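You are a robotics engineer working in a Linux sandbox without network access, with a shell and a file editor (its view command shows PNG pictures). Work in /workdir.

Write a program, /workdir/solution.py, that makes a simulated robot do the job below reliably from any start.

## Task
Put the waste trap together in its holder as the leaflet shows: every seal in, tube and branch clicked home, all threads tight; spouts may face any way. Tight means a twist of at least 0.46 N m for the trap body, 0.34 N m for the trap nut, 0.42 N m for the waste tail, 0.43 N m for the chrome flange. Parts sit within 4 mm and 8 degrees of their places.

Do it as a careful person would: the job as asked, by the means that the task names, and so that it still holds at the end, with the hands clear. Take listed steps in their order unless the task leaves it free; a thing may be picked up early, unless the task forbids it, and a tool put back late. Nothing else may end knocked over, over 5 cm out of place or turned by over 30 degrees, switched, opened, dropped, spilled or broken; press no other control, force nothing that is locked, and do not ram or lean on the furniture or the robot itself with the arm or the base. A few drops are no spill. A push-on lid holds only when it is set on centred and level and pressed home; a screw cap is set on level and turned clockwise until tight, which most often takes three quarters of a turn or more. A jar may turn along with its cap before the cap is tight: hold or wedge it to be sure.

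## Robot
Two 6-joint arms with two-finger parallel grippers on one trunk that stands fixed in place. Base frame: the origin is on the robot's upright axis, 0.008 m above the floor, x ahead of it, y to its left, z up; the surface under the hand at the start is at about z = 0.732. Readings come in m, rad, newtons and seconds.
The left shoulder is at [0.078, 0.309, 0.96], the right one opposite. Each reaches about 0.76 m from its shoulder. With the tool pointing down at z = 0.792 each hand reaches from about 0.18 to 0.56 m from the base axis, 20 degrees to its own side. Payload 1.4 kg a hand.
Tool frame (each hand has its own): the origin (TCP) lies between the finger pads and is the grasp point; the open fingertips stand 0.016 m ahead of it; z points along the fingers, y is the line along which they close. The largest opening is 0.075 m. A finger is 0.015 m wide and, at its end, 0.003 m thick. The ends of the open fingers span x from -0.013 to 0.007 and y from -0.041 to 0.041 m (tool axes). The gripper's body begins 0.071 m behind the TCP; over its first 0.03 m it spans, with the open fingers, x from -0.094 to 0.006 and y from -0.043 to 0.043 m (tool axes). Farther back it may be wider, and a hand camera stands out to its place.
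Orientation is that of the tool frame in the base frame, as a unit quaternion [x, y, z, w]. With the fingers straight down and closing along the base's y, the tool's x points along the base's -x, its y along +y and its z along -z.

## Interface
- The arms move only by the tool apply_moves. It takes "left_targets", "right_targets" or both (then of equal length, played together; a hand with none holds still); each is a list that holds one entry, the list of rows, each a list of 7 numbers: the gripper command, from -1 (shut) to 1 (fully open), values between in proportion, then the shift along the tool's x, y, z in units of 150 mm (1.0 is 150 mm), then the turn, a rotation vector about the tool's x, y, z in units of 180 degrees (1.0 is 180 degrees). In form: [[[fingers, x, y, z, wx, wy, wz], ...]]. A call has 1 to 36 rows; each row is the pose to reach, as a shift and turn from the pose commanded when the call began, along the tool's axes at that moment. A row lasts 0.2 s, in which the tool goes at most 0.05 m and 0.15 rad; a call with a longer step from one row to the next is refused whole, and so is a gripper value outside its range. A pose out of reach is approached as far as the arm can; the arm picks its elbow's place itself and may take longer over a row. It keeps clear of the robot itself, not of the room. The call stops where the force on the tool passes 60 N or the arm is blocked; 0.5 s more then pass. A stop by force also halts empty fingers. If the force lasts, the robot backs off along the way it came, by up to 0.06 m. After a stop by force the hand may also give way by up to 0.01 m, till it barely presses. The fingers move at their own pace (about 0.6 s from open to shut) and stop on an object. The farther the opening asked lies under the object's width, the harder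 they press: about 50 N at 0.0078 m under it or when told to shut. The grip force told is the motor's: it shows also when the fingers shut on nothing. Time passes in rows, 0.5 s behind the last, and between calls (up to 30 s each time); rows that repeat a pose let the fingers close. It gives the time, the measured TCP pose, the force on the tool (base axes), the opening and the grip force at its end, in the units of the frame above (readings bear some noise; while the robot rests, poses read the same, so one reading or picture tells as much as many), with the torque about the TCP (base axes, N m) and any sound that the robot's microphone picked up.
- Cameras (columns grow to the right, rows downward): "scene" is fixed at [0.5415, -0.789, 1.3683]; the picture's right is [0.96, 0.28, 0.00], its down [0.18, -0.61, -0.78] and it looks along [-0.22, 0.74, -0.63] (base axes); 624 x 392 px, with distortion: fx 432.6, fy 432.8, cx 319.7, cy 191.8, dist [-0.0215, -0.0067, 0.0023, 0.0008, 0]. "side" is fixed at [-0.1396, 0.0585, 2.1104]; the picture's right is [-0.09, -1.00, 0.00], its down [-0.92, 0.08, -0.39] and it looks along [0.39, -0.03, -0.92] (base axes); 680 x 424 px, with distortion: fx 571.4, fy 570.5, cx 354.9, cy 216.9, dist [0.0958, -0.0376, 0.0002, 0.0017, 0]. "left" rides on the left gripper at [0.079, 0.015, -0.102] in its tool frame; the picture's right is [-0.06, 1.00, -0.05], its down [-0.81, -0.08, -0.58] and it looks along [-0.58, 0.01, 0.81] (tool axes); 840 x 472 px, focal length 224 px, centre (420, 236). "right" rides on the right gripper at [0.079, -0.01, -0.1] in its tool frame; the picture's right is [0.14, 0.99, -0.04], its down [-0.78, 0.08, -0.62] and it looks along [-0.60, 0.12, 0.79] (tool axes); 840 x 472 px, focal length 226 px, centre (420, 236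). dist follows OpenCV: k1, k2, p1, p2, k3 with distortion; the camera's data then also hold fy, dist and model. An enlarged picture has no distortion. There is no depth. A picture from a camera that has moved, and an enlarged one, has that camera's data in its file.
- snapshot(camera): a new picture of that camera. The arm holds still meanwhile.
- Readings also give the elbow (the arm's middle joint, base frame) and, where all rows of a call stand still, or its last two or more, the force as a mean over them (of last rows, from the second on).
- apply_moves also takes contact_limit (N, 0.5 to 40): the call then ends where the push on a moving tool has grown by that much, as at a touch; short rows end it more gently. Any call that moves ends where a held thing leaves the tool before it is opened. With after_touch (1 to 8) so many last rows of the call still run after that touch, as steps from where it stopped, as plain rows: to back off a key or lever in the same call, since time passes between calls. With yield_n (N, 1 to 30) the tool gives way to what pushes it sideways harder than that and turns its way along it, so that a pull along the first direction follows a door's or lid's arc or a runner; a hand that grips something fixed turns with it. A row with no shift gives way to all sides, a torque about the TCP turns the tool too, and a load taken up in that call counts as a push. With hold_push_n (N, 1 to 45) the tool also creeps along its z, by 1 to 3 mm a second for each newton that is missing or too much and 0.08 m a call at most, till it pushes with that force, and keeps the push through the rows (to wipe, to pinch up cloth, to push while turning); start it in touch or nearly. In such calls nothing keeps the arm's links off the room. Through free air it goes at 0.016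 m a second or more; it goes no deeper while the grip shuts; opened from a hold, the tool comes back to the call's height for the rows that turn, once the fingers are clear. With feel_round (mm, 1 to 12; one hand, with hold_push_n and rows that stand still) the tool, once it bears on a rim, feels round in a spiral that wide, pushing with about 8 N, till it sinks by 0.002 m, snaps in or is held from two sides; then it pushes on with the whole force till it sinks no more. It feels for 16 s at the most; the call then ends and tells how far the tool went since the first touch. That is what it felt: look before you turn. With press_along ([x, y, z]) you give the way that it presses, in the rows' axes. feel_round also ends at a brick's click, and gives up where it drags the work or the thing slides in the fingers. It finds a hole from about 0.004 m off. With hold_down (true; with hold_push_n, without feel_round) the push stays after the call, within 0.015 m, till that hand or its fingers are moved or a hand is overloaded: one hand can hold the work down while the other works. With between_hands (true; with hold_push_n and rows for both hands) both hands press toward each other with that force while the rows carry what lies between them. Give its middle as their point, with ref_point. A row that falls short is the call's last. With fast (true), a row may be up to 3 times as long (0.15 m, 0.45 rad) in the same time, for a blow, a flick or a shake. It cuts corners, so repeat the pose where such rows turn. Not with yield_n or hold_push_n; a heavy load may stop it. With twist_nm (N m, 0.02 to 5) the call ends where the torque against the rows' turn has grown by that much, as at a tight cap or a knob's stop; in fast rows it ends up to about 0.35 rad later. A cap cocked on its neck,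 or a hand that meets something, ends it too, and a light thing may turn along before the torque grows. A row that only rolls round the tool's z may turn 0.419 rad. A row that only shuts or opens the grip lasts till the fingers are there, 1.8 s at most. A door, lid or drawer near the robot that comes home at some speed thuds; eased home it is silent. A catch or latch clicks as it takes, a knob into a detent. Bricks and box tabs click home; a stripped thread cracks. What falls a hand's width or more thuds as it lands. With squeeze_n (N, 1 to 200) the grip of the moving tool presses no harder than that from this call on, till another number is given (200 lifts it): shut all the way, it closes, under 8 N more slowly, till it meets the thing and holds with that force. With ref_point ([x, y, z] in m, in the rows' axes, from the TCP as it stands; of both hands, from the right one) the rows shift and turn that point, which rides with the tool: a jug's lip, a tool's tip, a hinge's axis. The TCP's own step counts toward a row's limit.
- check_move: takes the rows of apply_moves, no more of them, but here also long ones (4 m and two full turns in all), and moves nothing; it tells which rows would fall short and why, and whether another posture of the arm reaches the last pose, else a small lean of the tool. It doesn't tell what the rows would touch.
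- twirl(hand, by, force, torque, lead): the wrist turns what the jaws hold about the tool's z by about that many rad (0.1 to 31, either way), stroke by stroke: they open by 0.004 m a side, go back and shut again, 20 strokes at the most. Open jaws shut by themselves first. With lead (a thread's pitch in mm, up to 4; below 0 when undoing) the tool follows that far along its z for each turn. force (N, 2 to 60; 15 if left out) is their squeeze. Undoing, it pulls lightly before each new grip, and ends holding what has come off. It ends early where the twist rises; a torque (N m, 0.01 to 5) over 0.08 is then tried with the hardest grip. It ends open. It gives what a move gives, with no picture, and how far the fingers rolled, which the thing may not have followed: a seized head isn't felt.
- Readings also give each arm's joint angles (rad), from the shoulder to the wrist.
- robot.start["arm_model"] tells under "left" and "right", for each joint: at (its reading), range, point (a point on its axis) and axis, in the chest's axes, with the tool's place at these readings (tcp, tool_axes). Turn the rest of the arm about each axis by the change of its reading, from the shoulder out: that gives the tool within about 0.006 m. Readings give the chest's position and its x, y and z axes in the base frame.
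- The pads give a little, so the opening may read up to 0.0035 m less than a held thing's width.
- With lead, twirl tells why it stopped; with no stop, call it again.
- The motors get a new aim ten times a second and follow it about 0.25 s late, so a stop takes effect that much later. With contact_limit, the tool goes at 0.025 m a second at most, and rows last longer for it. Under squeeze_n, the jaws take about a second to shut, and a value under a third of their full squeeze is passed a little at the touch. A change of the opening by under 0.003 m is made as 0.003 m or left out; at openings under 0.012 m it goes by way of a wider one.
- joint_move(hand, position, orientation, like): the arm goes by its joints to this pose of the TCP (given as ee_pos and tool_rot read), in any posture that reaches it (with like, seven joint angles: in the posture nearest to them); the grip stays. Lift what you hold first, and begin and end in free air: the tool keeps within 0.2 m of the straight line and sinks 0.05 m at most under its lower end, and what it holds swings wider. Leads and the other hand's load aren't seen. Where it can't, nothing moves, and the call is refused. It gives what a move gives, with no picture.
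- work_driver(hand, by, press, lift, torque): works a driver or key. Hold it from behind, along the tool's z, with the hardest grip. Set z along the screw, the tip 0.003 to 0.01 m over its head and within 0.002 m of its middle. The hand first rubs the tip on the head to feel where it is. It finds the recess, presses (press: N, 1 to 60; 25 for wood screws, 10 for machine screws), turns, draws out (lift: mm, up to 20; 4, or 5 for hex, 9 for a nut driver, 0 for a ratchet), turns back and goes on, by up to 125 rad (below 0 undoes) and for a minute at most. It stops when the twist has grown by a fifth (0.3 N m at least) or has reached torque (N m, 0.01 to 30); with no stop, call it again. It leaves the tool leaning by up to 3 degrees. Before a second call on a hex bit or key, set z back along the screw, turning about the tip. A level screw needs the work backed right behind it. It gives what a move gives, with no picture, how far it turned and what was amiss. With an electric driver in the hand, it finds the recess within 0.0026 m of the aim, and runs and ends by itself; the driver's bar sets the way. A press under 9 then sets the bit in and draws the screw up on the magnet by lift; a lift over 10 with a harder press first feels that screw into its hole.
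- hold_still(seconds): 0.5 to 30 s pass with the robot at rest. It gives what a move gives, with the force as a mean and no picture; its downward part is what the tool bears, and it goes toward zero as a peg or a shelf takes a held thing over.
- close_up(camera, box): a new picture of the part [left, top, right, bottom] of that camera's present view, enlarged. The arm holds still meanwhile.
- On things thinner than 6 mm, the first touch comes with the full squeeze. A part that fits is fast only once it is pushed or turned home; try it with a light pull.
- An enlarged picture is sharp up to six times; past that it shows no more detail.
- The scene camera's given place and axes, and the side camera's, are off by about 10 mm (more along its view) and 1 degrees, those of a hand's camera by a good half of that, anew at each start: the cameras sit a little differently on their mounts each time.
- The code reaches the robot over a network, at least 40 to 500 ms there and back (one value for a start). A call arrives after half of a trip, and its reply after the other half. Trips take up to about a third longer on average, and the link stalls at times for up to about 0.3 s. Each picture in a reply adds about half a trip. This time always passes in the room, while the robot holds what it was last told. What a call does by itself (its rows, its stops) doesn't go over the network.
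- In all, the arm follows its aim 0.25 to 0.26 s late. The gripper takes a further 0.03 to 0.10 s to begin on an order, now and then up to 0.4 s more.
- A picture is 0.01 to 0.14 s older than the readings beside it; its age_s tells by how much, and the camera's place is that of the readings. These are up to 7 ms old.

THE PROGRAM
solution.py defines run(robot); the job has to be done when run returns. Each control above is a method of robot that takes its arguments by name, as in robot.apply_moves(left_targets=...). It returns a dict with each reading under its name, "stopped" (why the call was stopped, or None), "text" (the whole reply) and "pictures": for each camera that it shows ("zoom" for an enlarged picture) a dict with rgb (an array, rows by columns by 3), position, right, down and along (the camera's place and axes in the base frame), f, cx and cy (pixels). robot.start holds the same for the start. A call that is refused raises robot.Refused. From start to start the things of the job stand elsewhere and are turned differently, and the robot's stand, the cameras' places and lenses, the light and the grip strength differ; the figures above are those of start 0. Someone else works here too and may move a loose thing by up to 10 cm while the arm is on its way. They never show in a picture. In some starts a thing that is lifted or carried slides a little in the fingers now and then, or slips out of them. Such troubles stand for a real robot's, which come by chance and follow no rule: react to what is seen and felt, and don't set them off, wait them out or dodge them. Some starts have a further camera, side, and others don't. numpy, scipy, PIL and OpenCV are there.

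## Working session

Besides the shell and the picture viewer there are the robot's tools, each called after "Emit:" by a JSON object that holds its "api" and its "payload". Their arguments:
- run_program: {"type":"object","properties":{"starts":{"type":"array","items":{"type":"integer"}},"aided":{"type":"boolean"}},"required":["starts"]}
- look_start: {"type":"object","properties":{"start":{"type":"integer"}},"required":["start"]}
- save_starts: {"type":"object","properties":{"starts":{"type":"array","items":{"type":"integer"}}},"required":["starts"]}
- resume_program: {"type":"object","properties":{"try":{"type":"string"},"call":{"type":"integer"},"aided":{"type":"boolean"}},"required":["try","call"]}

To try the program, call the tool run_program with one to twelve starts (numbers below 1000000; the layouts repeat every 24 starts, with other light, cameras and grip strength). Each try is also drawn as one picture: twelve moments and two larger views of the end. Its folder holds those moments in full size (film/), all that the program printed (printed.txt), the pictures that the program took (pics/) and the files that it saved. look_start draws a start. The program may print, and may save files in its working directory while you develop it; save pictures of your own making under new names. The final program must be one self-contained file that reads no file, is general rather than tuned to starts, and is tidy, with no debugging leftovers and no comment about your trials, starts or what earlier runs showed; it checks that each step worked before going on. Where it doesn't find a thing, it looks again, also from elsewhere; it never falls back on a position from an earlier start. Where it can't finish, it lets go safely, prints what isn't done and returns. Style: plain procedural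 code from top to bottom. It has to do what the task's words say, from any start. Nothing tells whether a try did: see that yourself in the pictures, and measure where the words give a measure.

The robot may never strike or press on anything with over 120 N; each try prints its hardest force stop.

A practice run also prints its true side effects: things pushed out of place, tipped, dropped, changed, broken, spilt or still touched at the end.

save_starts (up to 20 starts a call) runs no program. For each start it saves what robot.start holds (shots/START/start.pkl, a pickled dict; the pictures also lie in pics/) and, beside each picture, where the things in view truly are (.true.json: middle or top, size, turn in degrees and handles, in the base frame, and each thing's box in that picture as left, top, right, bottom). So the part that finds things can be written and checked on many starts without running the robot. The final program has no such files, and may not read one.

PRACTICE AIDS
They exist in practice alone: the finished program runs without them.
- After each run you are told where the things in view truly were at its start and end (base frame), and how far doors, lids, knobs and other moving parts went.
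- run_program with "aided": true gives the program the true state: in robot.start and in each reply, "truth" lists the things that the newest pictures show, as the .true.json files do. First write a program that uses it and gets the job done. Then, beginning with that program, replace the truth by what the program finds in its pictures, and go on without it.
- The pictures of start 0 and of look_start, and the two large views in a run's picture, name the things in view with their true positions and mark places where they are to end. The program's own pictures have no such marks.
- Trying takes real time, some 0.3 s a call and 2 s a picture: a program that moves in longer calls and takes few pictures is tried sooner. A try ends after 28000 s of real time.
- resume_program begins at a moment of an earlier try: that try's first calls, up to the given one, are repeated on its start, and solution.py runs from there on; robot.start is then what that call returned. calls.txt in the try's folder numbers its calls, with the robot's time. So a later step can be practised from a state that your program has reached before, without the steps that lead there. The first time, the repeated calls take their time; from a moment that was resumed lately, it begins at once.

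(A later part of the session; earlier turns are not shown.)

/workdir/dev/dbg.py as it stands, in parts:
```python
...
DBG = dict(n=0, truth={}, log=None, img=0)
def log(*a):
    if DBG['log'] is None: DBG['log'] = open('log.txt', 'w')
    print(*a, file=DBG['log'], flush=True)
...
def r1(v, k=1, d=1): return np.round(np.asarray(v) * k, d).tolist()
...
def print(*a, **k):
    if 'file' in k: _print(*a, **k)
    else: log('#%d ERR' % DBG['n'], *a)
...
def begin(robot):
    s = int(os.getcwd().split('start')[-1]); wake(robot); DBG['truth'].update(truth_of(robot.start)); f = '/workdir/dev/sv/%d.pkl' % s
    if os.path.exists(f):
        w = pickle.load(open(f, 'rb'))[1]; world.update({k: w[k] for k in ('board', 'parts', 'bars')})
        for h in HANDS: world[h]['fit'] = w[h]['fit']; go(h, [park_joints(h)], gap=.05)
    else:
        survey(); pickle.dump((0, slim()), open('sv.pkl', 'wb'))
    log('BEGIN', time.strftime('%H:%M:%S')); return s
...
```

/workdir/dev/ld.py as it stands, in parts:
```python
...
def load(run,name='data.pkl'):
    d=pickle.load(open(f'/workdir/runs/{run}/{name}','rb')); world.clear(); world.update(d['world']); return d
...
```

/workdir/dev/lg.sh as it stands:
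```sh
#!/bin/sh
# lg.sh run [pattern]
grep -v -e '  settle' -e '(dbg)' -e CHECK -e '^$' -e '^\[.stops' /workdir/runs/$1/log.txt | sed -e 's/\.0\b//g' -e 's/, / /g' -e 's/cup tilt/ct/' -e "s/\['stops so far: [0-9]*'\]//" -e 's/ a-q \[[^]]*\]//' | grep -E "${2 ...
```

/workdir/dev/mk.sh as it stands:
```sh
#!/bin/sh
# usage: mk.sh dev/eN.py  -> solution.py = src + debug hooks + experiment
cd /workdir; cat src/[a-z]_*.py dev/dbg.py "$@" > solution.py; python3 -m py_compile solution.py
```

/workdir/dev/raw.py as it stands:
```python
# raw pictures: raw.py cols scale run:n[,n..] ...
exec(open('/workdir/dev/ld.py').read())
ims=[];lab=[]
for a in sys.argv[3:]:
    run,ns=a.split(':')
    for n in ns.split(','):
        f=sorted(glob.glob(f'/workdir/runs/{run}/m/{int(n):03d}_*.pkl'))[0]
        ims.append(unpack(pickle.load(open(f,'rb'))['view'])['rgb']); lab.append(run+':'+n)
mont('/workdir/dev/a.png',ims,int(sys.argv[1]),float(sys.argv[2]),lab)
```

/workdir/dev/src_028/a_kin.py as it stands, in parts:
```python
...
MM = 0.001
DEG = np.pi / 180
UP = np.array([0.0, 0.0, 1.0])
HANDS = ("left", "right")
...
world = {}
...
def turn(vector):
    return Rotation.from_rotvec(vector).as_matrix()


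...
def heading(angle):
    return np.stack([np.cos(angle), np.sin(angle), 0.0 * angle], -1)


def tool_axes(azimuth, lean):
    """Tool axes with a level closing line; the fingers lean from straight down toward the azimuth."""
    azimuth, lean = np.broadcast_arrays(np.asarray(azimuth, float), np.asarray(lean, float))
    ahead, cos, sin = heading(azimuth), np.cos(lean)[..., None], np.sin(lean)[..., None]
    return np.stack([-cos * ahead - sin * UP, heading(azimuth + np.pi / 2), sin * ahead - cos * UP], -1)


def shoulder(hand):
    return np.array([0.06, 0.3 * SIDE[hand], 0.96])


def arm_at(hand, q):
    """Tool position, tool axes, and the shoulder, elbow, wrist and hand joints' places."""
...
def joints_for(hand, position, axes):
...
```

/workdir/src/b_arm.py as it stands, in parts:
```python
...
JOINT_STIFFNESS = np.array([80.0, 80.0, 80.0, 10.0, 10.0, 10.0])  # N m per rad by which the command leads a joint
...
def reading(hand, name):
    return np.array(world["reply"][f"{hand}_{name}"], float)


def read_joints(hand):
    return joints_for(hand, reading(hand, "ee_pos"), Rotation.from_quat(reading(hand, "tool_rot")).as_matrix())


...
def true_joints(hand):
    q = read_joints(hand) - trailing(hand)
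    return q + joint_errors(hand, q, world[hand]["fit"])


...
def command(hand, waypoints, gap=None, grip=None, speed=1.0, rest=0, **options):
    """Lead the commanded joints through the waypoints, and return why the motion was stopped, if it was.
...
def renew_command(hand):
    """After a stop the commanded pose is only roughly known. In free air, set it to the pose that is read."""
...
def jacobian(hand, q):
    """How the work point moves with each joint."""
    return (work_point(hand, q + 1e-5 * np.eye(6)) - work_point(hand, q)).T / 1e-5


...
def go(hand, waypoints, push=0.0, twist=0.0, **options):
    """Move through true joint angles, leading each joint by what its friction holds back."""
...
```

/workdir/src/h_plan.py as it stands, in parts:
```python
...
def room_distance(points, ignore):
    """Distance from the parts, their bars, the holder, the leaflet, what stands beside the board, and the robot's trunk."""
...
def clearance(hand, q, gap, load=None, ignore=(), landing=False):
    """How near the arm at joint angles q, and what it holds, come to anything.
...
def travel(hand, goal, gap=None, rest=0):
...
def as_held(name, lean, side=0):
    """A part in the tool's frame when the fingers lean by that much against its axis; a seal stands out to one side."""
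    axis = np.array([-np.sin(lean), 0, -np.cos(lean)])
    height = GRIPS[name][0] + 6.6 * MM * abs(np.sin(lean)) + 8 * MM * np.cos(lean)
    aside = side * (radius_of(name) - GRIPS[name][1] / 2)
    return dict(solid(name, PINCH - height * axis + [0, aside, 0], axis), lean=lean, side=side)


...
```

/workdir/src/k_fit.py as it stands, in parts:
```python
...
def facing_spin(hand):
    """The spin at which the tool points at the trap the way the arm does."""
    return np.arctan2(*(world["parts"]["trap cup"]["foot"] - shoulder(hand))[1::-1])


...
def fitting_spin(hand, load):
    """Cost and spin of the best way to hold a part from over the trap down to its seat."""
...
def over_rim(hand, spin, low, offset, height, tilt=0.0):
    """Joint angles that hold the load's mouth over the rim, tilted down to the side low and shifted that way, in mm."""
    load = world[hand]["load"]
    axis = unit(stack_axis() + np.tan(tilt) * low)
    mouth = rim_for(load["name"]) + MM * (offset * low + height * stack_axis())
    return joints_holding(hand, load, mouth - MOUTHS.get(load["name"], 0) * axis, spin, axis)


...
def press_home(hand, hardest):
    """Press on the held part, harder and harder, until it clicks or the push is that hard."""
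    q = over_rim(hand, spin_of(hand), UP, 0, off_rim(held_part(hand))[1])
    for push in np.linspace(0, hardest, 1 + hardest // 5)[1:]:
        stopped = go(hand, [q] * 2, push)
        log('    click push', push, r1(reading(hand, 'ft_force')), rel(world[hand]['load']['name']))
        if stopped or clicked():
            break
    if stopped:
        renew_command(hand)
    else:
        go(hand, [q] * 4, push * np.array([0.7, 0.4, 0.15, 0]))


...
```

```bash
cd /workdir && sh dev/lg.sh 036_start19 '.' 170 | sed -n '/RESULT yellow/,/457 joint/p' | cut -c1-170 | head -50; grep -n -A6 '#457 joint' runs/036_start19/log.txt | cut -c1-150
cat > dev/x.py <<'E'
exec(open('/workdir/dev/ld.py').read())
world.update(pickle.load(open('/workdir/runs/036_start19/ck445.pkl','rb'))[1])
print(world['parts']['trap cup']['foot'], [world[h]['fit'] for h in HANDS])
for h in HANDS:
  for lean in (25,30,35,40,45):
    l=as_held('hose branch',lean*DEG); world[h]['load']=l; c,s=fitting_spin(h,l)
    q=over_rim(h,s,-heading(s),3.5,28,13*DEG); q2=over_rim(h,s,-heading(s),0,-9,0)
    print(h,lean,round(c,2),round((s-facing_spin(h))/DEG),q,q2)
E
python3 dev/x.py
```

```text
RESULT yellow slip ring T [0 -1 -38] t0 ct0 seat 38.5 t 655 23:00:25
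#366 PICK trap nut right lean 40 0 t 655
#368 ERR Mishap: the trap nut is not where it was.
  guesses [([366 -138 744] [0 0 1] 1.21) ([365 -135 768] [0 0 -1] 0.5) ([371 -113 770] [-0.6 -0.8 0] 0.24) ([564 -23 768] [-0.8 0.5 0] 0.17)]
#374 PICK trap nut right lean 40 0 t 671
#381 picked gap 49.6 off [-0.8 -0.3 0.9] [0.1 -0.5 -0]
#383 joint [-0.4 -3.2 48.8] 12 F [-1 -1 0] ax [0.3 -0.2] T [2 -3 29] t13 ct0
#385 joint [-3.9 -2 29.7] 13 F [-1 0 0] ax [0.7 0.1] T [-1 0 9] t13 ct0
#389 joint [-0.4 -1 6.5] 11 F [-0 -1 0] ax [0.3 -0.3] T [1 -1 -13] t11 ct0
#393 joint [-2.4 -2.4 6.9] 11 F [1 0 -1] ax [0.2 -0.4] T [-1 -2 -13] t11 ct0
#398 started? 0 [0.7 -5.4] askew 1 T [0 0 -26] t1 ct0 T [0 -1 -38] t0 ct0
    press aim -12.4 at -9.4 aside 0.6 push 0 [-0.5 -1.1 0.2] T [0 0 -30] t0 ct0
    press aim -16.4 at -20 aside 1.8 push 0.8 [-0.1 -0.3 -0.3] T [-1 -1 -41] t1 ct0
    press aim -27 at -25.4 aside 0.6 push 0 [-1.6 -1.1 0.3] T [0 0 -46] t1 ct0
  stroke 30..-20 turned 50 twist 0.07 [-2.9 -2.6 1] 49.6  T [0 0 -48] t1 ct1 yaws [-104]
  stroke 79..-21 turned 151 twist 0.03 [-2.2 -3.2 -0.2] 48.9  T [0 0 -48] t1 ct1 yaws [-105]
  stroke 79..-20 turned 251 twist 0.06 [-2.1 -3.1 -3.3] 49.8  T [0 0 -49] t0 ct0 yaws [-105]
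  stroke 79..-20 turned 351 twist -0.01 [-2.4 -2.8 -0.7] 50  T [0 0 -50] t1 ct1 yaws [-105]
  stroke 79..-20 turned 451 twist 0.09 [-2.9 -4.2 -1] 49.1  T [0 0 -51] t1 ct1 yaws [-105]
  stroke 79..-20 turned 551 twist 0.02 [-0.5 -0.4 -1.4] 49.6  T [0 0 -52] t1 ct1 yaws [-105]
  stroke 79..-20 turned 651 twist 0.03 [-2.5 -2.9 -2.8] 50  T [0 0 -52] t0 ct0 yaws [-105]
  stroke 79..-20 turned 751 twist 0.01 [0.7 1.2 -1] 49.1  T [0 0 -52] t1 ct1 yaws [-105]
  stroke 79..-20 turned 851 twist 0.10 [-2.2 -3.7 -1.4] 49.1  T [0 0 -54] t1 ct1 yaws [-105]
#431 TEXT stopped in row 19 (right hand): the torque grew by the amount asked; the commanded pose is now the measured one
  stroke 79..13 turned 917 twist -0.08 [1.2 1.1 2.9] 49.4 STOP T [0 0 -53] t1 ct1 yaws [-102]
    proof 47.8 0.14 [0.2 -0.3 5.6] T [0 0 -54] t0 ct0 yaws [-104]
    proof 45.9 0.29 [-0.4 -1.9 6.8] T [0 0 -54] t0 ct0 yaws [-105]
    proof 44.7 0.59 [-0.7 -1.2 7.9] T [0 0 -54] t0 ct0 yaws [-106]
    proof 42.7 0.68 [-2.5 -2.7 5.8] T [0 0 -54] t0 ct0 yaws [-106]
    proof 38.1 0.41 [0.2 0.4 4.9] T [0 0 -54] t0 ct0 yaws [-106]
    proof 35.9 0.52 [-1.9 -0.7 9.7] T [0 0 -54] t0 ct0 yaws [-106]
    proof 33.9 0.64 [-1.9 -1.9 7] T [0 0 -54] t0 ct0 yaws [-106]
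    proof 32.4 0.88 [-2.4 -2 7.2] T [0 0 -54] t0 ct0 yaws [-106]
RESULT trap nut T [0 0 -54] t0 ct0 seat 54 t 826 23:11:07
#445 PICK hose branch left lean 40 0 t 826
#455 picked gap 39.1 off [0.7 -0 1.6] [1 0.4 -0.9]
#457 joint [-22.8 11.5 10.9] 11 F [-1 0 -0] ax [0.2 0.7] T [-22 18 13] t12 ct0
225:#457 joint [-22.8, 11.5, 10.9] 11 F [-1.0, 0.0, -0.0] ax [0.2, 0.7] T [-22.0, 18.0, 13.0] t12 ct0
226-  settle 4 [-1.1, 1.3, 2.0] [4.9, 1.5, 2.9]
227-#463 joint [-8.1, 8.4, 4.3] 13 F [-2.0, 2.0, -0.0] ax [0.2, 0.4] T [-9.0, 15.0, 7.0] t13 ct0
228-  settle 4 [6.2, 1.6, 3.0] [-0.9, -0.3, -1.2]
229-#468 joint [-14.7, 10.1, 0.4] 13 F [-2.0, 1.0, 1.0] ax [0.2, 0.4] T [-14.0, 18.0, 3.0] t14 ct0
230-  settle 4 [-3.4, 0.9, 6.1] [7.0, -2.3, 5.4]
231-    press aim -7.0 at -1.6 aside 25.4 push 0.0 [0.9, 0.1, 3.5] T [-26.0, 11.0, -1.0] t5 ct0
[ 0.562 -0.018  0.742] [array([ 0.394,  0.342, -0.579, -3.986,  0.644, -0.868, -2.241,  3.014,  1.465,  0.182,  0.061, -0.42 ,  0.414,  1.871,  2.407]), array([ 1.037,  1.09 , -1.297, -5.892, -0.495, -3.429, -0.477, -5.878,  5.806,  0.358,  0.13 , -0.392,  0.102,  2.122,  2.635])]
left 25 inf -60 [-0.43   1.128  0.24   1.493 -0.602  1.093] [-0.516  1.183  0.24   1.515 -0.381  1.055]
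left 30 inf -60 [-0.406  1.134  0.24   1.453 -0.686  1.091] [-0.492  1.183  0.24   1.479 -0.462  1.061]
left 35 inf -60 [-0.383  1.143  0.24   1.409 -0.771  1.084] [-0.469  1.185  0.24   1.44  -0.545  1.064]
left 40 2.22 0 [-0.567  0.554  1.371  0.297  0.005  0.001] [-0.567  0.857  0.872  0.721  0.005  0.   ]
left 45 0.38 0 [-0.567  0.502  1.514  0.119  0.005  0.001] [-0.567  0.752  1.103  0.508  0.004  0.001]
right 25 inf -60 [ 0.649  1.111  0.24   1.503 -0.6    1.096] [ 0.56   1.169  0.24   1.522 -0.378  1.055]
right 30 inf -60 [ 0.674  1.117  0.24   1.465 -0.685  1.095] [ 0.584  1.168  0.24   1.486 -0.459  1.062]
right 35 inf -60 [ 0.698  1.127  0.24   1.422 -0.77   1.09 ] [ 0.609  1.171  0.24   1.448 -0.542  1.066]
right 40 0.55 0 [0.506 0.471 1.503 0.242 0.01  0.002] [0.507 0.739 1.082 0.622 0.009 0.001]
right 45 0.09 0 [0.506 0.425 1.635 0.07  0.01  0.002] [0.507 0.655 1.27  0.432 0.009 0.002]
```

```bash
cd /workdir && for s in 4 6 7 9 11 18 21 22; do echo "== $s"; sh dev/lg.sh 036_start$s '.' 110 | awk '/PICK basin/{f=1} f' | grep -E 'PICK|click push|RESULT|TEXT|press aim' | sed -e 's/    click push/p/' -e 's/    press aim/a/' | tail -8; done; sh dev/lg.sh 034_start17 '^ff|TEXT' 140 | head -40
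```

```text
== 4
a -10.9 at -3.7 aside 2.2 push 5.7 [-0.2 0.6 7.3] T [0 1 -6] t1 ct0
a -10.7 at -3.7 aside 2.1 push 7.6 [-1.6 -0.5 10] T [0 1 -6] t1 ct0
a -10.7 at -4.2 aside 1.6 push 9.5 [-0.3 0.6 10.2] T [0 1 -7] t1 ct0
p 5 [0.5 -0.5 4.5] T [0 1 -7] t1 ct0
p 10 [-1.9 0.2 10.6] T [0 1 -7] t1 ct0
p 15 [-0.1 -0.4 14.7] T [1 1 -10] t1 ct0
p 20 [0.9 -1.2 17.6] T [1 1 -9] t1 ct0
RESULT basin stopper T [1 1 -10] t1 ct0 seat 10 t 1109 23:26:51
== 6
a -11 at -4.6 aside 2.2 push 5.1 [-1.1 -0.1 8.6] T [0 0 -6] t1 ct0
a -11 at -4.5 aside 2.8 push 6.8 [-1 0.4 11] T [0 0 -6] t1 ct0
a -11 at -4.4 aside 2.7 push 8.6 [-1.7 0.3 12.7] T [0 0 -6] t1 ct0
p 5 [1.4 -1.8 3.9] T [0 0 -6] t1 ct0
p 10 [0 -0.4 9.7] T [0 0 -6] t1 ct0
p 15 [0.5 -0.2 16] T [0 0 -6] t0 ct0
p 20 [0.8 -0.4 19.5] T [-1 0 -6] t1 ct0
RESULT basin stopper T [0 0 -6] t0 ct0 seat 10 t 1048 23:25:46
== 7
a -11 at -5.8 aside 0.9 push 7 [-1.2 0.5 7.7] T [0 0 -6] t1 ct0
a -11 at -5.8 aside 1 push 8.4 [-1.2 -0.2 9.5] T [-1 0 -6] t1 ct0
a -11 at -5.8 aside 1.9 push 9.8 [-1.1 -0.3 9.6] T [0 0 -6] t1 ct0
p 5 [-0.4 0.2 4] T [0 0 -6] t1 ct0
p 10 [0.1 0.1 12.7] T [0 0 -6] t1 ct0
p 15 [-0.2 0.7 15.3] T [0 0 -6] t1 ct0
p 20 [-0.5 0.8 20.6] T [0 0 -6] t1 ct0
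RESULT basin stopper T [0 0 -6] t1 ct0 seat 10 t 1202 23:35:20
== 9
a -11 at -5.6 aside 2.7 push 3.1 [0.5 -1.2 6.6] T [1 1 -7] t1 ct1
a -11 at -7.2 aside 1.3 push 4.6 [0.7 0 5.9] T [1 0 -8] t0 ct0
a -11 at -9.1 aside 1.3 push 5.6 [-0.1 -0.6 5.9] T [0 1 -11] t0 ct0
p 5 [0.7 0.1 5.7] T [0 1 -11] t0 ct0
p 10 [-0.2 -0.5 12] T [0 1 -11] t0 ct0
p 15 [0.3 -0.7 16.9] T [0 0 -11] t0 ct0
p 20 [0.6 -0.5 20.4] T [0 0 -11] t0 ct0
RESULT basin stopper T [0 0 -11] t0 ct0 seat 10 t 1589 23:47:52
== 11
a -11 at -5 aside 0.6 push 3.5 [-1.1 0.4 3.5] T [0 0 -6] t0 ct0
a -11 at -6.9 aside 0.6 push 5.1 [0.3 0 7.6] T [0 0 -8] t0 ct0
a -11 at -9.2 aside 0.1 push 6.2 [-1.4 0.6 6.4] T [1 0 -10] t0 ct0
p 5 [-0.4 0 7.2] T [0 0 -10] t0 ct0
p 10 [0.5 -0.8 9.6] T [0 0 -10] t0 ct0
p 15 [0.1 0 15] T [0 0 -11] t0 ct0
p 20 [0.5 -0.2 18.5] T [0 0 -10] t0 ct0
RESULT basin stopper T [0 0 -10] t1 ct0 seat 10 t 1139 23:28:27
== 18
a -11 at -6.2 aside 2.1 push 6.7 [-0.6 -0.9 7.8] T [0 -1 -6] t1 ct0
a -11 at -6.2 aside 1.8 push 8 [-1.2 0.1 10.8] T [0 0 -6] t0 ct0
a -11 at -6.4 aside 2 push 9.3 [-1.5 -0.4 10.7] T [0 0 -6] t1 ct0
p 5 [0.8 0.6 6.8] T [0 0 -6] t0 ct0
p 10 [0.5 -1 10.5] T [0 0 -6] t0 ct0
p 15 [1.2 0.4 16.5] T [0 0 -6] t0 ct0
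p 20 [-0.4 0.7 19.2] T [0 0 -6] t0 ct0
RESULT basin stopper T [0 0 -6] t0 ct0 seat 10 t 1090 23:29:31
== 21
a -11 at -4.7 aside 1.9 push 4.8 [-0.8 2.3 6.4] T [0 0 -6] t1 ct0
a -11 at -4.4 aside 2.1 push 6.6 [-0.6 1 8.5] T [0 0 -6] t1 ct0
a -11 at -4.5 aside 2.4 push 8.3 [-1.3 1.3 9.9] T [0 0 -6] t0 ct0
p 5 [2.3 -0.9 4] T [0 0 -6] t0 ct0
p 10 [1.3 0.4 10.8] T [0 -1 -6] t0 ct0
p 15 [-1.2 1.5 15.1] T [0 0 -5] t0 ct0
p 20 [0 1.6 18.8] T [0 0 -6] t0 ct0
RESULT basin stopper T [0 -1 -6] t0 ct0 seat 10 t 1201 23:35:39
== 22
a -11 at -8.4 aside 1.7 push 6.7 [-0.5 0.1 7.6] T [1 0 -10] t1 ct0
a -11 at -8.2 aside 2.1 push 7.4 [-1.5 0.2 8.1] T [0 0 -10] t1 ct0
a -11 at -8.5 aside 2.5 push 8.2 [-0.9 0 8.6] T [0 1 -10] t1 ct0
p 5 [0.4 -0.9 2.9] T [0 0 -10] t1 ct0
p 10 [0.3 0.9 9.4] T [0 0 -10] t1 ct0
p 15 [-0.9 0 14.3] T [0 0 -10] t1 ct0
p 20 [-1.5 1.8 19.2] T [0 0 -10] t1 ct1
RESULT basin stopper T [0 0 -10] t0 ct0 seat 10 t 1288 23:31:15
ff 0.00 12 F [1.7 0.2 10.5] Ty -0.05 lead [0.072 0.042 0.096] moved [0.003 0.007 -0.001] tcp 0.069 T [0 -1 -26] t1 ct0
ff 0.00 24 F [-0.8 0.3 21.8] Ty -0.17 lead [0.14 0.087 0.183] moved [0.011 0.011 0.007] tcp 0.130 T [0 -1 -26] t1 ct0
ff 0.00 32 F [0 0 27.6] Ty -0.25 lead [0.181 0.109 0.254] moved [0.021 0.022 -0] tcp 0.166 T [-1 0 -26] t1 ct0
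ff 0.00 38 F [0.8 0.4 30.9] Ty -0.24 lead [0.213 0.138 0.296] moved [0.026 0.018 0.006] tcp 0.195 T [-1 0 -26] t1 ct0
#148 TEXT heard: snap
#148 TEXT stopped in row 2 (right hand): the arm was blocked; the commanded pose is now the measured one
ff 0.00 42 F [-2.8 0.6 5.4] Ty 0.02 lead [0.261 0.164 0.346] moved [0.003 0.008 -0.014] tcp 0.231 T [0 0 -28] t1 ct1
ff 0.12 12 F [-0.1 0.6 11.6] Ty -0.09 lead [0.07 0.032 0.066] moved [0.003 0.011 -0.014] tcp 0.058 T [0 0 -28] t1 ct1
ff 0.12 24 F [-2.8 0.6 19.7] Ty -0.14 lead [0.137 0.071 0.118] moved [0.009 0.015 -0.013] tcp 0.113 T [0 0 -27] t0 ct0
ff 0.12 32 F [-5 -0.2 27] Ty -0.2 lead [0.169 0.098 0.145] moved [0.025 0.016 -0.006] tcp 0.142 T [0 0 -27] t0 ct0
ff 0.12 38 F [-3.3 0.4 31.5] Ty -0.24 lead [0.205 0.117 0.174] moved [0.026 0.02 -0.009] tcp 0.168 T [0 0 -27] t0 ct0
ff 0.12 42 F [-5.5 1 34.4] Ty -0.33 lead [0.224 0.135 0.188] moved [0.031 0.016 -0.005] tcp 0.185 T [0 0 -27] t0 ct0
ff 0.12 46 F [-6.7 0.3 37.1] Ty -0.34 lead [0.244 0.154 0.202] moved [0.036 0.011 -0.002] tcp 0.202 T [0 0 -27] t1 ct0
ff 0.12 50 F [-7.2 0 40.2] Ty -0.4 lead [0.266 0.169 0.219] moved [0.038 0.011 -0.001] tcp 0.219 T [0 0 -27] t1 ct0
#158 TEXT stopped in row 2 (right hand): the arm was blocked; the commanded pose is now the measured one
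ff 0.12 54 F [-3.8 0.5 4.9] Ty -0.03 lead [0.328 0.178 0.255] moved [-0 0.016 -0.019] tcp 0.253 T [0 0 -27] t0 ct0
ff 0.20 12 F [-2 -0.9 8] Ty -0.12 lead [0.061 0.042 0.024] moved [0.01 -0.003 0] tcp 0.051 T [1 0 -28] t1 ct1
ff 0.20 24 F [-4 -0.8 21.1] Ty 0.12 lead [0.126 0.08 0.05] moved [0.017 -0.002 -0.003] tcp 0.102 T [0 0 -28] t1 ct1
ff 0.20 32 F [-5.3 0.8 26.2] Ty 0.04 lead [0.158 0.102 0.067] moved [0.032 0.002 -0.003] tcp 0.128 T [0 0 -28] t1 ct1
ff 0.20 38 F [-5.7 -0.6 32.9] Ty 0.08 lead [0.195 0.113 0.086] moved [0.031 0.011 -0.011] tcp 0.152 T [0 0 -27] t0 ct0
ff 0.20 42 F [-8.3 -0.2 33.2] Ty -0.03 lead [0.218 0.123 0.095] moved [0.031 0.014 -0.012] tcp 0.167 T [0 0 -27] t0 ct0
ff 0.20 46 F [-8 -0.2 38.7] Ty 0.07 lead [0.241 0.133 0.104] moved [0.032 0.016 -0.013] tcp 0.183 T [0 0 -27] t0 ct0
ff 0.20 50 F [-8.7 0.9 43.7] Ty 0.12 lead [0.261 0.148 0.111] moved [0.035 0.014 -0.012] tcp 0.198 T [0 0 -27] t0 ct0
ff 0.20 54 F [-9.9 -0.5 49.1] Ty 0.1 lead [0.285 0.157 0.121] moved [0.036 0.018 -0.014] tcp 0.213 T [0 0 -27] t0 ct0
ff 0.20 58 F [-8.6 -0.2 48.9] Ty 0.1 lead [0.306 0.169 0.13] moved [0.037 0.019 -0.015] tcp 0.228 T [0 0 -27] t0 ct0
#170 TEXT stopped in row 2 (right hand): the arm was blocked; the commanded pose is now the measured one
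ff 0.20 62 F [-3.3 0.3 3.1] Ty 0.07 lead [0.373 0.17 0.157] moved [-0.005 0.031 -0.034] tcp 0.261 T [-1 0 -27] t0 ct0
#185 TEXT stopped in row 20 (right hand): the force on the tool passed its limit at 62 N (the readings are from after the stop); the command
```

```bash
cd /workdir && sh dev/lg.sh 034_start17 '^hold|^rest' 140 | head -12; for r in runs/036_start*; do echo -n "$r: "; sh dev/lg.sh $(basename $r) 'PICK (dip|hose)|click push|press aim|snap|blocked' 80 | awk '/PICK/{l=$3" "$7} /snap/{printf "%s [%s] | ", l, p; next} /blocked/{printf "BLOCKED "} /push/{match($0,/push [0-9.]+ \[[^]]*\]/); p=substr($0,RSTART+5,RLENGTH-5)}'; echo; done
cat > dev/x.py <<'E'
exec(open('/workdir/dev/ld.py').read())
for s in range(23):
    w=pickle.load(open(f'/workdir/dev/sv/{s}.pkl','rb'))[1]; c=w['parts']['trap cup']['foot']
    print(s,[round(float(np.linalg.norm((c-shoulder(h))[:2])),3) for h in HANDS],end='; ')
E
python3 dev/x.py
```

```text
hold pre 0 back 0 F [-9.7 -0.5 22.3] Ty 0.76 lead [0.039 -0.116 0.141] moved [-0.039 0.116 -0.141] tcp 0.007 T [0 0 -28] t1 ct1
hold pre 0 back 0 F [2.1 0 15.6] Ty 0.71 lead [-0.155 -0.147 0.766] moved [0.155 0.147 -0.766] tcp 0.105 T [27 17 -46] t52 ct52
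rest F [-1.9 0.2 -1.5] Ty -0.1 lead [-0.039 -0.003 0.005] moved [0.039 0.003 -0.005] tcp 0.021 T [34 21 -68] t85 ct85
hold pre 0 back 0.8 F [1 0.1 -2.2] Ty -0.11 lead [0.076 -0.435 0.326] moved [-0.076 0.435 -0.326] tcp 0.092 T [35 22 -68] t85 ct85
hold pre 0 back 0.8 F [3.6 0.6 6.1] Ty 0.51 lead [0.141 -0.763 0.751] moved [-0.141 0.763 -0.751] tcp 0.124 T [35 21 -76] t96 ct96
rest F [-2.8 -0.4 -0.7] Ty -0.12 lead [-0 -0.004 0.007] moved [0 0.004 -0.007] tcp 0.001 T [34 20 -82] t105 ct105
hold pre 28 back 0.8 F [-0.3 0.1 21.9] Ty -0.1 lead [0.119 -0.28 0.299] moved [0.057 0.395 -0.077] tcp 0.017 T [28 18 -95] t126 ct126
hold pre 28 back 0.8 F [-0.3 0.9 3.6] Ty -0.04 lead [0.212 -0.448 0.492] moved [-0.036 0.562 -0.27] tcp 0.015 T [29 17 -94] t123 ct123
rest F [-0.4 -0.1 -3] Ty -0.17 lead [0.011 -0.024 0.012] moved [-0.011 0.024 -0.012] tcp 0.003 T [32 20 -84] t108 ct108
runs/036_start10: dip 30 [5.090909090909091 [0.5 0.2 5.7]] | hose 35 [0 [-2.2 1.1 -0.1]] | 
runs/036_start11: dip 30 [20.363636363636363 [-0.4 0.9 19]] | hose 35 [10.181818181818182 [0.4 -0.7 12]] | 
runs/036_start18: dip 20 [35.63636363636363 [1.2 1.7 29.7]] | hose 25 [25.454545454545453 [0.7 0.4 22.5]] | 
runs/036_start19: dip 35 [15.272727272727273 [0.1 0.6 15.1]] | 
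runs/036_start20: dip 25 [5.090909090909091 [1.3 0.2 7.2]] | hose 25 [10.181818181818182 [1.4 0.6 12.2]] | 
runs/036_start21: dip 25 [10.181818181818182 [-0.6 0 9.5]] | hose 25 [0.3 [-1.8 0.5 0.1]] | 
runs/036_start22: dip 25 [35.63636363636363 [-0.5 0.2 33.1]] | BLOCKED hose 25 [30.545454545454547 [0 0.5 27.4]] | 
runs/036_start4: dip 25 [35.63636363636363 [1 -1.2 32.7]] | hose 30 [25.454545454545453 [-0.3 0.3 25.2]] | 
runs/036_start6: dip 25 [35.63636363636363 [-1.6 -0.7 31.3]] | hose 30 [15.272727272727273 [0.1 1.1 15]] | 
runs/036_start7: dip 25 [35.63636363636363 [0.7 -2 27]] | hose 25 [35.63636363636363 [0.4 -0.7 29.4]] | 
runs/036_start8: dip 20 [5.090909090909091 [1.6 0.8 6.2]] | hose 20 [5.090909090909091 [0.5 1 4.8]] | 
runs/036_start9: dip 35 [35.63636363636363 [-0.9 0.6 27.7]] | hose 40 [5.090909090909091 [-1 -0.3 2.9]] | 
0 [0.521, 0.483]; 1 [0.636, 0.562]; 2 [0.45, 0.529]; 3 [0.568, 0.625]; 4 [0.533, 0.574]; 5 [0.549, 0.642]; 6 [0.526, 0.6]; 7 [0.476, 0.474]; 8 [0.553, 0.436]; 9 [0.61, 0.583]; 10 [0.549, 0.615]; 11 [0.548, 0.636]; 12 [0.476, 0.637]; 13 [0.602, 0.572]; 14 [0.618, 0.484]; 15 [0.508, 0.548]; 16 [0.461, 0.538]; 17 [0.574, 0.521]; 18 [0.541, 0.454]; 19 [0.594, 0.575]; 20 [0.486, 0.633]; 21 [0.515, 0.621]; 22 [0.507, 0.556]; 
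```

```bash
cd /workdir && sh dev/lg.sh 036_start22 'click push|snap|blocked' 150 | sed -n 5,11p; cat > dev/e16.py <<'E'
def run(robot):
    import traceback
    try:
        s = begin(robot); DBG.update(max=420, verbose=0, w=70)
        hand, lean, R = {0: ('right', 25, 0.5), 1: ('left', 40, 0.56), 2: ('right', 15, 0.44)}[s]
        board = world['board']
        spots = board["centre"] + np.reshape(np.mgrid[-0.15:0.15:0.01, -0.34:0.35:0.01, 0:1].T, (-1, 3)) @ board["axes"].T
        az = np.arctan2(*(spots - shoulder(hand)).T[1::-1]); A = tool_axes(az, lean * DEG)
        q = joints_for(hand, spots + 0.035 * UP, A)
        worth = np.minimum(room_distance(spots + 0.01 * UP, []), 0.03) + np.minimum(clearance(hand, q, 0), 0.015) - np.abs(np.linalg.norm((spots - shoulder(hand))[:, :2], axis=1) - R)
        i = worth.argmax(); travel(hand, q[i], 0)
        go(hand, [joints_for(hand, spots[i] + h * MM * UP, A[i]) for h in (25, 18, 12, 5, -5)], speed=0.3)
        q0, r0 = true_joints(hand), read_joints(hand); out = heading(q0[0]); F = turn(-q0[0] * UP)
        log('pose', r1(q0, 1, 2), np.linalg.norm((spots[i] - shoulder(hand))[:2]))
        def aim_for(push, ahead): return r0 + push * (jacobian(hand, q0).T @ (ahead * out - UP)) / JOINT_STIFFNESS
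        def state(aim):
            q = read_joints(hand); d = (aim - q)[1:4]
            return 'F %s lead %s n %.3f s %.3f tcp %.3f' % (r1(F @ reading(hand, 'ft_force'))[::2], r1(d, 1, 3), np.linalg.norm(d), d.sum(), np.linalg.norm(arm_at(hand, aim)[0] - arm_at(hand, q)[0]))
        def back(stop):
            if stop: renew_command(hand)
            command(hand, [r0])
        for ahead in (-0.2, 0, 0.12, 0.25):
            for push in np.arange(20, 75, 2):
                aim = aim_for(push, ahead); stop = command(hand, [aim], rest=1)
                if stop: break
                last = state(aim)
            log('steps', ahead, 'stop at', push, 'last', last, 'aim', r1(aim[1:4], 1, 2), r1(arm_at(hand, aim)[0], 1, 2)); back(stop)
        for ahead in (0, 0.12):
            for step in (1.5, 5):
                pushes = np.arange(20, 73, step); command(hand, [aim_for(18, ahead)])
                t = world['reply']['time_s']; stop = command(hand, [aim_for(p, ahead) for p in pushes]); log('ramp', ahead, step, 'dt %.1f' % (world['reply']['time_s'] - t)); back(stop)
    except Exception: log('CRASH', traceback.format_exc())
E
sh dev/mk.sh dev/e16.py
```

```text
    click push 25.454545454545453 [-2.3 0.3 25.7] T [0 -1 -26] t0 ct0
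    click push 30.545454545454547 [0.3 -0.3 27.9] T [0 -1 -26] t0 ct0
    click push 35.63636363636363 [-0.5 0.2 33.1] T [0 -1 -26] t0 ct0
#298 TEXT heard: snap
#298 TEXT stopped in row 2 (left hand): the arm was blocked; the commanded pose is now the measured one
    click push 40.72727272727273 [-0.8 -1.1 6.3] T [0 -1 -27] t0 ct0
    click push 5.090909090909091 [1.4 -0.3 8.6] T [1 -1 -15] t1 ct1
```

Emit:
{"api": "run_program", "payload": {"starts": [0,1,2], "aided": true}}

```text
start 0: the program ran to its end; ended at 114 s after 87 calls; force stops 1, the hardest at 61 N; side effects: none; picture: runs/037_start0/film.png
truly, at the start (base frame, m): black cup seal middle [0.354, 0.116, 0.753], turned -95.0 degrees; red pipe seal middle [0.469, 0.196, 0.753], turned -106.0 degrees; yellow slip ring middle [0.292, -0.231, 0.753], turned -83.0 degrees; blue washer middle [0.368, -0.338, 0.753], turned 91.0 degrees; overflow collar middle [0.471, -0.38, 0.753], turned -71.0 degrees; orange sink seal middle [0.379, 0.215, 0.754], turned -108.0 degrees; basin stopper middle [0.462, 0.126, 0.757], turned 157.0 degrees; trap body middle [0.453, -0.124, 0.775], turned -47.0 degrees; dip tube middle [0.563, 0.231, 0.759], turned -1.0 degrees; trap nut middle [0.309, -0.168, 0.755], turned -14.0 degrees; hose branch middle [0.526, 0.086, 0.771], turned -9.0 degrees; waste tail middle [0.463, 0.345, 0.764], turned -130.0 degrees; chrome flange middle [0.352, -0.079, 0.757], turned 10.0 degrees; trap cup middle [0.459, -0.029, 0.769], turned -101.0 degrees; green work board middle [0.417, -0.021, 0.745], turned -101.0 degrees; numbered head middle [0.643, 0.528, 0.841], turned -101.0 degrees
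truly, at the end (base frame, m): black cup seal middle [0.354, 0.117, 0.753], turned -95.0 degrees; red pipe seal middle [0.469, 0.196, 0.753], turned -106.0 degrees; yellow slip ring middle [0.292, -0.231, 0.753], turned -83.0 degrees; blue washer middle [0.368, -0.338, 0.753], turned 91.0 degrees; overflow collar middle [0.471, -0.38, 0.753], turned -71.0 degrees; orange sink seal middle [0.379, 0.215, 0.754], turned -108.0 degrees; basin stopper middle [0.463, 0.126, 0.757], turned 157.0 degrees; trap body middle [0.454, -0.124, 0.775], turned -47.0 degrees; dip tube middle [0.563, 0.23, 0.759], turned -129.0 degrees; trap nut middle [0.309, -0.168, 0.755], turned -14.0 degrees; hose branch middle [0.526, 0.087, 0.771], turned -9.0 degrees; waste tail middle [0.463, 0.345, 0.764], turned -130.0 degrees; chrome flange middle [0.352, -0.079, 0.757], turned 10.0 degrees; green work board middle [0.418, -0.021, 0.745], turned -101.0 degrees; trap cup middle [0.459, -0.029, 0.769], turned -101.0 degrees; leaflet middle [0.711, -0.079, 0.865], turned -100.0 degrees

start 1: the program ran to its end; ended at 77 s after 57 calls; force stops 0; side effects: none; picture: runs/037_start1/film.png
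truly, at the start (base frame, m): black cup seal middle [0.468, 0.067, 0.757], turned -88.0 degrees; red pipe seal middle [0.575, 0.152, 0.757], turned -90.0 degrees; yellow slip ring middle [0.414, -0.285, 0.757], turned 69.0 degrees; blue washer middle [0.5, -0.389, 0.757], turned 98.0 degrees; overflow collar middle [0.577, -0.43, 0.757], turned -177.0 degrees; orange sink seal middle [0.478, 0.164, 0.758], turned -114.0 degrees; basin stopper middle [0.664, 0.26, 0.761], turned -2.0 degrees; trap body middle [0.398, 0.0, 0.779], turned 30.0 degrees; dip tube middle [0.725, 0.091, 0.763], turned -132.0 degrees; trap nut middle [0.577, -0.224, 0.759], turned -39.0 degrees; hose branch middle [0.406, -0.149, 0.775], turned -70.0 degrees; waste tail middle [0.546, 0.283, 0.768], turned -39.0 degrees; chrome flange middle [0.342, -0.351, 0.761], turned -30.0 degrees; green work board middle [0.535, -0.071, 0.749], turned -98.0 degrees; trap cup middle [0.577, -0.078, 0.773], turned -98.0 degrees
truly, at the end (base frame, m): black cup seal middle [0.469, 0.067, 0.757], turned -88.0 degrees; red pipe seal middle [0.575, 0.152, 0.757], turned -90.0 degrees; yellow slip ring middle [0.414, -0.285, 0.757], turned 69.0 degrees; blue washer middle [0.5, -0.389, 0.757], turned 98.0 degrees; overflow collar middle [0.577, -0.43, 0.757], turned -177.0 degrees; orange sink seal middle [0.478, 0.164, 0.758], turned -114.0 degrees; basin stopper middle [0.665, 0.26, 0.761], turned -2.0 degrees; trap body middle [0.398, 0.0, 0.779], turned 30.0 degrees; dip tube middle [0.723, 0.087, 0.762], turned -123.0 degrees; trap nut middle [0.577, -0.224, 0.759], turned -39.0 degrees; hose branch middle [0.406, -0.149, 0.775], turned -70.0 degrees; waste tail middle [0.546, 0.283, 0.768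], turned -39.0 degrees; chrome flange middle [0.342, -0.351, 0.761], turned -30.0 degrees; trap cup middle [0.577, -0.078, 0.773], turned -98.0 degrees; green work board middle [0.535, -0.072, 0.749], turned -98.0 degrees; scrap tray middle [0.702, 0.378, 0.747], turned -80.0 degrees

start 2: the program ran to its end; ended at 127 s after 104 calls; force stops 6, the hardest at 63 N; side effects: none; picture: runs/037_start2/film.png
truly, at the start (base frame, m): black cup seal middle [0.288, 0.15, 0.752], turned -68.0 degrees; red pipe seal middle [0.369, -0.192, 0.754], turned -83.0 degrees; yellow slip ring middle [0.361, 0.271, 0.752], turned 104.0 degrees; blue washer middle [0.485, -0.26, 0.752], turned 115.0 degrees; overflow collar middle [0.554, 0.019, 0.752], turned 3.0 degrees; orange sink seal middle [0.271, 0.249, 0.753], turned -65.0 degrees; basin stopper middle [0.346, 0.323, 0.756], turned 172.0 degrees; trap body middle [0.444, -0.068, 0.775], turned 38.0 degrees; dip tube middle [0.421, 0.227, 0.758], turned -69.0 degrees; trap nut middle [0.486, -0.149, 0.754], turned 29.0 degrees; hose branch middle [0.483, 0.36, 0.77], turned -131.0 degrees; waste tail middle [0.36, 0.169, 0.763], turned -79.0 degrees; chrome flange middle [0.284, 0.056, 0.756], turned 3.0 degrees; trap cup middle [0.447, 0.058, 0.768], turned -77.0 degrees; green work board middle [0.405, 0.049, 0.745], turned -77.0 degrees; leaflet middle [0.696, 0.074, 0.864], turned -78.0 degrees
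truly, at the end (base frame, m): black cup seal middle [0.288, 0.151, 0.752], turned -68.0 degrees; red pipe seal middle [0.369, -0.192, 0.754], turned -83.0 degrees; yellow slip ring middle [0.362, 0.271, 0.752], turned 104.0 degrees; blue washer middle [0.486, -0.26, 0.752], turned 115.0 degrees; overflow collar middle [0.554, 0.019, 0.752], turned 3.0 degrees; orange sink seal middle [0.272, 0.249, 0.753], turned -65.0 degrees; basin stopper middle [0.346, 0.323, 0.756], turned 172.0 degrees; trap body middle [0.444, -0.068, 0.775], turned 38.0 degrees; dip tube middle [0.422, 0.218, 0.758], turned -85.0 degrees; trap nut middle [0.486, -0.148, 0.754], turned 29.0 degrees; hose branch middle [0.483, 0.36, 0.77], turned -131.0 degrees; waste tail middle [0.36, 0.169, 0.763], turned -79.0 degrees; chrome flange middle [0.284, 0.057, 0.756], turned 3.0 degrees; green work board middle [0.406, 0.049, 0.745], turned -77.0 degrees; trap cup middle [0.447, 0.058, 0.768], turned -77.0 degrees; numbered head middle [0.393, 0.642, 0.841], turned -77.0 degrees
```

```bash
cd /workdir; for s in 0 1 2; do echo "== $s"; sh dev/lg.sh 037_start$s '.' 170 | sed -e 's/TEXT stopped in//' -e 's/(.* hand): the//' -e 's/; the comm.*//' | grep -v 'TEXT' | awk '/^#/{printf "%s | ", $0; next} {print}'; done
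```

```text
== 0
BEGIN 23:54:38
pose [0.81 0.9 1.45 0.35 -0.02 -0] 0.5002147343305233
#11  row 2  arm was blocked (hand on something  | steps -0.2 stop at 32 last F [5.6 28] lead [0.184 0.123 0.319] n 0.388 s 0.626 tcp 0.193 aim [1.1 1.6 0.72] [0.27 -0.08 0.66]
#26  row 2  arm was blocked (hand on something  | steps 0 stop at 44 last F [0.8 37.1] lead [0.239 0.135 0.257] n 0.376 s 0.631 tcp 0.211 aim [1.16 1.61 0.64] [0.27 -0.08 0.64]
#45  row 2  arm was blocked (hand on something  | steps 0.12 stop at 52 last F [-5.3 44.9] lead [0.268 0.14 0.16] n 0.342 s 0.568 tcp 0.213 aim [1.19 1.61 0.54] [0.27 -0.07 0.62]
#69  row 2  force on the tool passed its limit  | steps 0.25 stop at 62 last F [-11.9 55.1] lead [0.304 0.131 0.022] n 0.332 s 0.457 tcp 0.209 aim [1.23 1.6 0.38] [0.29 -0.05 0.6]
#73  row 28  arm was blocked (hand on something | ramp 0 1.5 dt 6.1
#77  row 11  arm was blocked (hand on something | ramp 0 5 dt 2.8
#81  row 30  arm was blocked (hand on something | ramp 0.12 1.5 dt 6.5
#85  row 11  arm was blocked (hand on something | ramp 0.12 5 dt 2.9
== 1
BEGIN 23:54:39
pose [-0.37 0.96 1.47 -0 -0.02 0] 0.560290082069698
#7  row 2  arm was blocked (hand on something o | steps -0.2 stop at 24 last F [4.3 19.7] lead [0.153 0.113 0.347] n 0.396 s 0.613 tcp 0.204 aim [1.11 1.61 0.38] [0.41 0.16 0.64]
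#15  row 2  arm was blocked (hand on something o | steps 0 stop at 30 last F [2.9 23.5] lead [0.171 0.104 0.367] n 0.418 s 0.643 tcp 0.214 aim [1.14 1.62 0.36] [0.4 0.16 0.62]
#25  row 2  arm was blocked (hand on something o | steps 0.12 stop at 34 last F [-1.8 28.3] lead [0.185 0.116 0.31] n 0.380 s 0.612 tcp 0.215 aim [1.15 1.62 0.32] [0.41 0.16 0.62]
#39  row 2  arm was blocked (hand on something o | steps 0.25 stop at 42 last F [-6.8 32.7] lead [0.224 0.112 0.294] n 0.386 s 0.630 tcp 0.230 aim [1.19 1.62 0.28] [0.4 0.16 0.6]
#43  row 18  arm was blocked (hand on something  | ramp 0 1.5 dt 4.1
#47  row 9  arm was blocked (hand on something o | ramp 0 5 dt 2.3
#51  row 26  arm was blocked (hand on something  | ramp 0.12 1.5 dt 5.6
#55  row 10  arm was blocked (hand on something  | ramp 0.12 5 dt 2.6
== 2
BEGIN 23:54:40
pose [0.83 0.82 1.58 0.48 -0.01 -0] 0.43976816840439664
#16  row 2  arm was blocked (hand on something  | steps -0.2 stop at 42 last F [7.4 36.5] lead [0.215 0.149 0.254] n 0.364 s 0.617 tcp 0.185 aim [1.05 1.76 0.79] [0.23 -0.13 0.68]
#37  row 2  arm was blocked (hand on something  | steps 0 stop at 56 last F [-0.5 49.3] lead [0.271 0.138 0.1] n 0.320 s 0.509 tcp 0.183 aim [1.1 1.76 0.61] [0.24 -0.11 0.65]
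#62  row 2  force on the tool passed its limit  | steps 0.12 stop at 64 last F [-5 57.5] lead [0.29 0.13 -0.066] n 0.325 s 0.354 tcp 0.170 aim [1.12 1.74 0.43] [0.27 -0.08 0.62]
#86  row 2  force on the tool passed its limit  | steps 0.25 stop at 62 last F [-12.5 57.7] lead [0.261 0.087 -0.251] n 0.373 s 0.096 tcp 0.126 aim [1.09 1.7 0.23] [0.32 -0.02 0.63]
#90  row 32  force on the tool passed its limit | ramp 0 1.5 dt 6.9
#94  row 11  force on the tool passed its limit | ramp 0 5 dt 2.9
#98  row 32  force on the tool passed its limit | ramp 0.12 1.5 dt 7
#102  row 11  force on the tool passed its limit | ramp 0.12 5 dt 2.9
```

```bash
cd /workdir
sh dev/lg.sh 036_start10 '.' 150 | awk '/PICK waste/{f=1} f' | head -32; sh dev/lg.sh 036_start10 'RESULT blue|blue.*on trap|on trap blue' 150
```

```text
#508 PICK waste tail left lean 45 0 t 998
#515 picked gap 37.8 off [-1.1 -0.2 0.1] [-0 -0.2 0]
#517 joint [-4.2 1.5 28] 9 F [-1 1 -0] ax [0.4 0.1] T [-8 4 28] t9 ct0
#521 joint [-4.3 2 6] 10 F [0 -1 0] ax [0.5 0] T [-8 4 5] t10 ct0
#525 started? 0 [2.8 -4.8] askew 1 T [0 -0 -6] t1 ct1 T [0 -0 -17] t1 ct1
  stroke -25..-75 turned 49 twist 0.08 [-4.7 0.7 -1] 37.5  T [-0 1 -6] t0 ct0 yaws [-95 113]
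  stroke 24..-75 turned 149 twist 0.06 [1.1 -0.7 1.2] 37.5  T [-0 -0 -6] t1 ct1 yaws [-95 112]
#535 ERR Mishap: the waste tail slipped out of the fingers.
#537 on trap waste tail [3.7 -4.6] 2 0.09 oh -1000 T [8 3 -8] t11 ct11
#541 on trap waste tail [4.4 0] 0 0.13 oh 4.4 T [8 3 -8] t11 ct11
  guesses [([558 67 795] [0 0 -1] 0.28) ([713 37 775] [-0.2 -1 0] 0.27) ([557 60 755] [0 0 1] 0.26) ([703 -74 783] [-0.2 -1 0] 0.25)]
#548 ERR Mishap: the waste tail is out of reach.
#548 ERR Mishap: the waste tail is out of reach.
#548 ERR Mishap: the waste tail is out of reach.
#548 ERR Mishap: the waste tail is out of reach.
#548 ERR Mishap: the waste tail is out of reach.
#548 ERR Mishap: the waste tail is out of reach.
#548 ERR Mishap: the waste tail is out of reach.
RESULT waste tail T [8 3 -8] t11 ct11 seat 12 t 1097 23:20:43
#548 ERR Stopped: the waste tail could not be fitted. Not done: waste tail overflow collar orange sink seal chrome flange basin stopper.
FINAL {'black': 'T [2 1 -16] t11 ct11' 'body': 'T [9 3 -11] t11 ct11' 'tube': 'T [7 2 -30] t11 ct11' 'red': 'T [-1 0 -43] t11 ct11' 'yellow': 'T [0 0 
#508 on trap blue washer [0.5 -16.3] 0 0.73 oh -1000 T [0 1 -16] t0 ct0
RESULT blue washer T [0 1 -16] t0 ct0 seat 15.5 t 998 23:17:03
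```

```bash
cd /workdir && grep -n -A9 '#525 started' runs/036_start10/log.txt | cut -c1-170; sed -n '524,538p' runs/036_start10/calls.txt | tr '\n' ';'; python3 dev/raw.py 2 0.55 036_start10:521,525,537,541
```

```text
245:#525 started? 0 [2.8, -4.8] askew 1 T [0.0, -0.0, -6.0] t1 ct1 T [0.0, -0.0, -17.0] t1 ct1
246-  stroke -25..-75 turned 49 twist 0.08 [-4.7, 0.7, -1.0] 37.5  T [-0.0, 1.0, -6.0] t0 ct0 yaws [-95.0, 113.0]
247-  settle 2 [0.5, 0.4, 3.7] [1.8, -0.1, -0.7]
248-  stroke 24..-75 turned 149 twist 0.06 [1.1, -0.7, 1.2] 37.5  T [-0.0, -0.0, -6.0] t1 ct1 yaws [-95.0, 112.0]
249-  settle 2 [0.4, 0.2, 3.8] [-4.0, -0.3, -4.0]
250-#535 ERR Mishap: the waste tail slipped out of the fingers.
251-#537 on trap waste tail [3.7, -4.6] 2 0.09 oh -1000.0 T [8.0, 3.0, -8.0] t11 ct11
252-#541 on trap waste tail [4.4, 0.0] 0 0.13 oh 4.4 T [8.0, 3.0, -8.0] t11 ct11
253-  guesses [([558.0, 67.0, 795.0], [0.0, 0.0, -1.0], 0.28), ([713.0, 37.0, 775.0], [-0.2, -1.0, 0.0], 0.27), ([557.0, 60.0, 755.0], [0.0, 0.0, 1.0], 0.26), ([703.0, -7
254-#548 ERR Mishap: the waste tail is out of reach.
524 1028.0 s apply_moves;525 1028.3 s close_up;526 1031.5 s apply_moves;527 1035.8 s apply_moves;528 1037.1 s apply_moves;529 1038.4 s apply_moves;530 1043.2 s apply_moves;531 1047.6 s apply_moves;532 1048.9 s apply_moves;533 1050.2 s apply_moves;534 1055.4 s apply_moves;535 1057.7 s apply_moves;536 1060.7 s apply_moves;537 1061.0 s close_up;538 1065.7 s apply_moves;
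```

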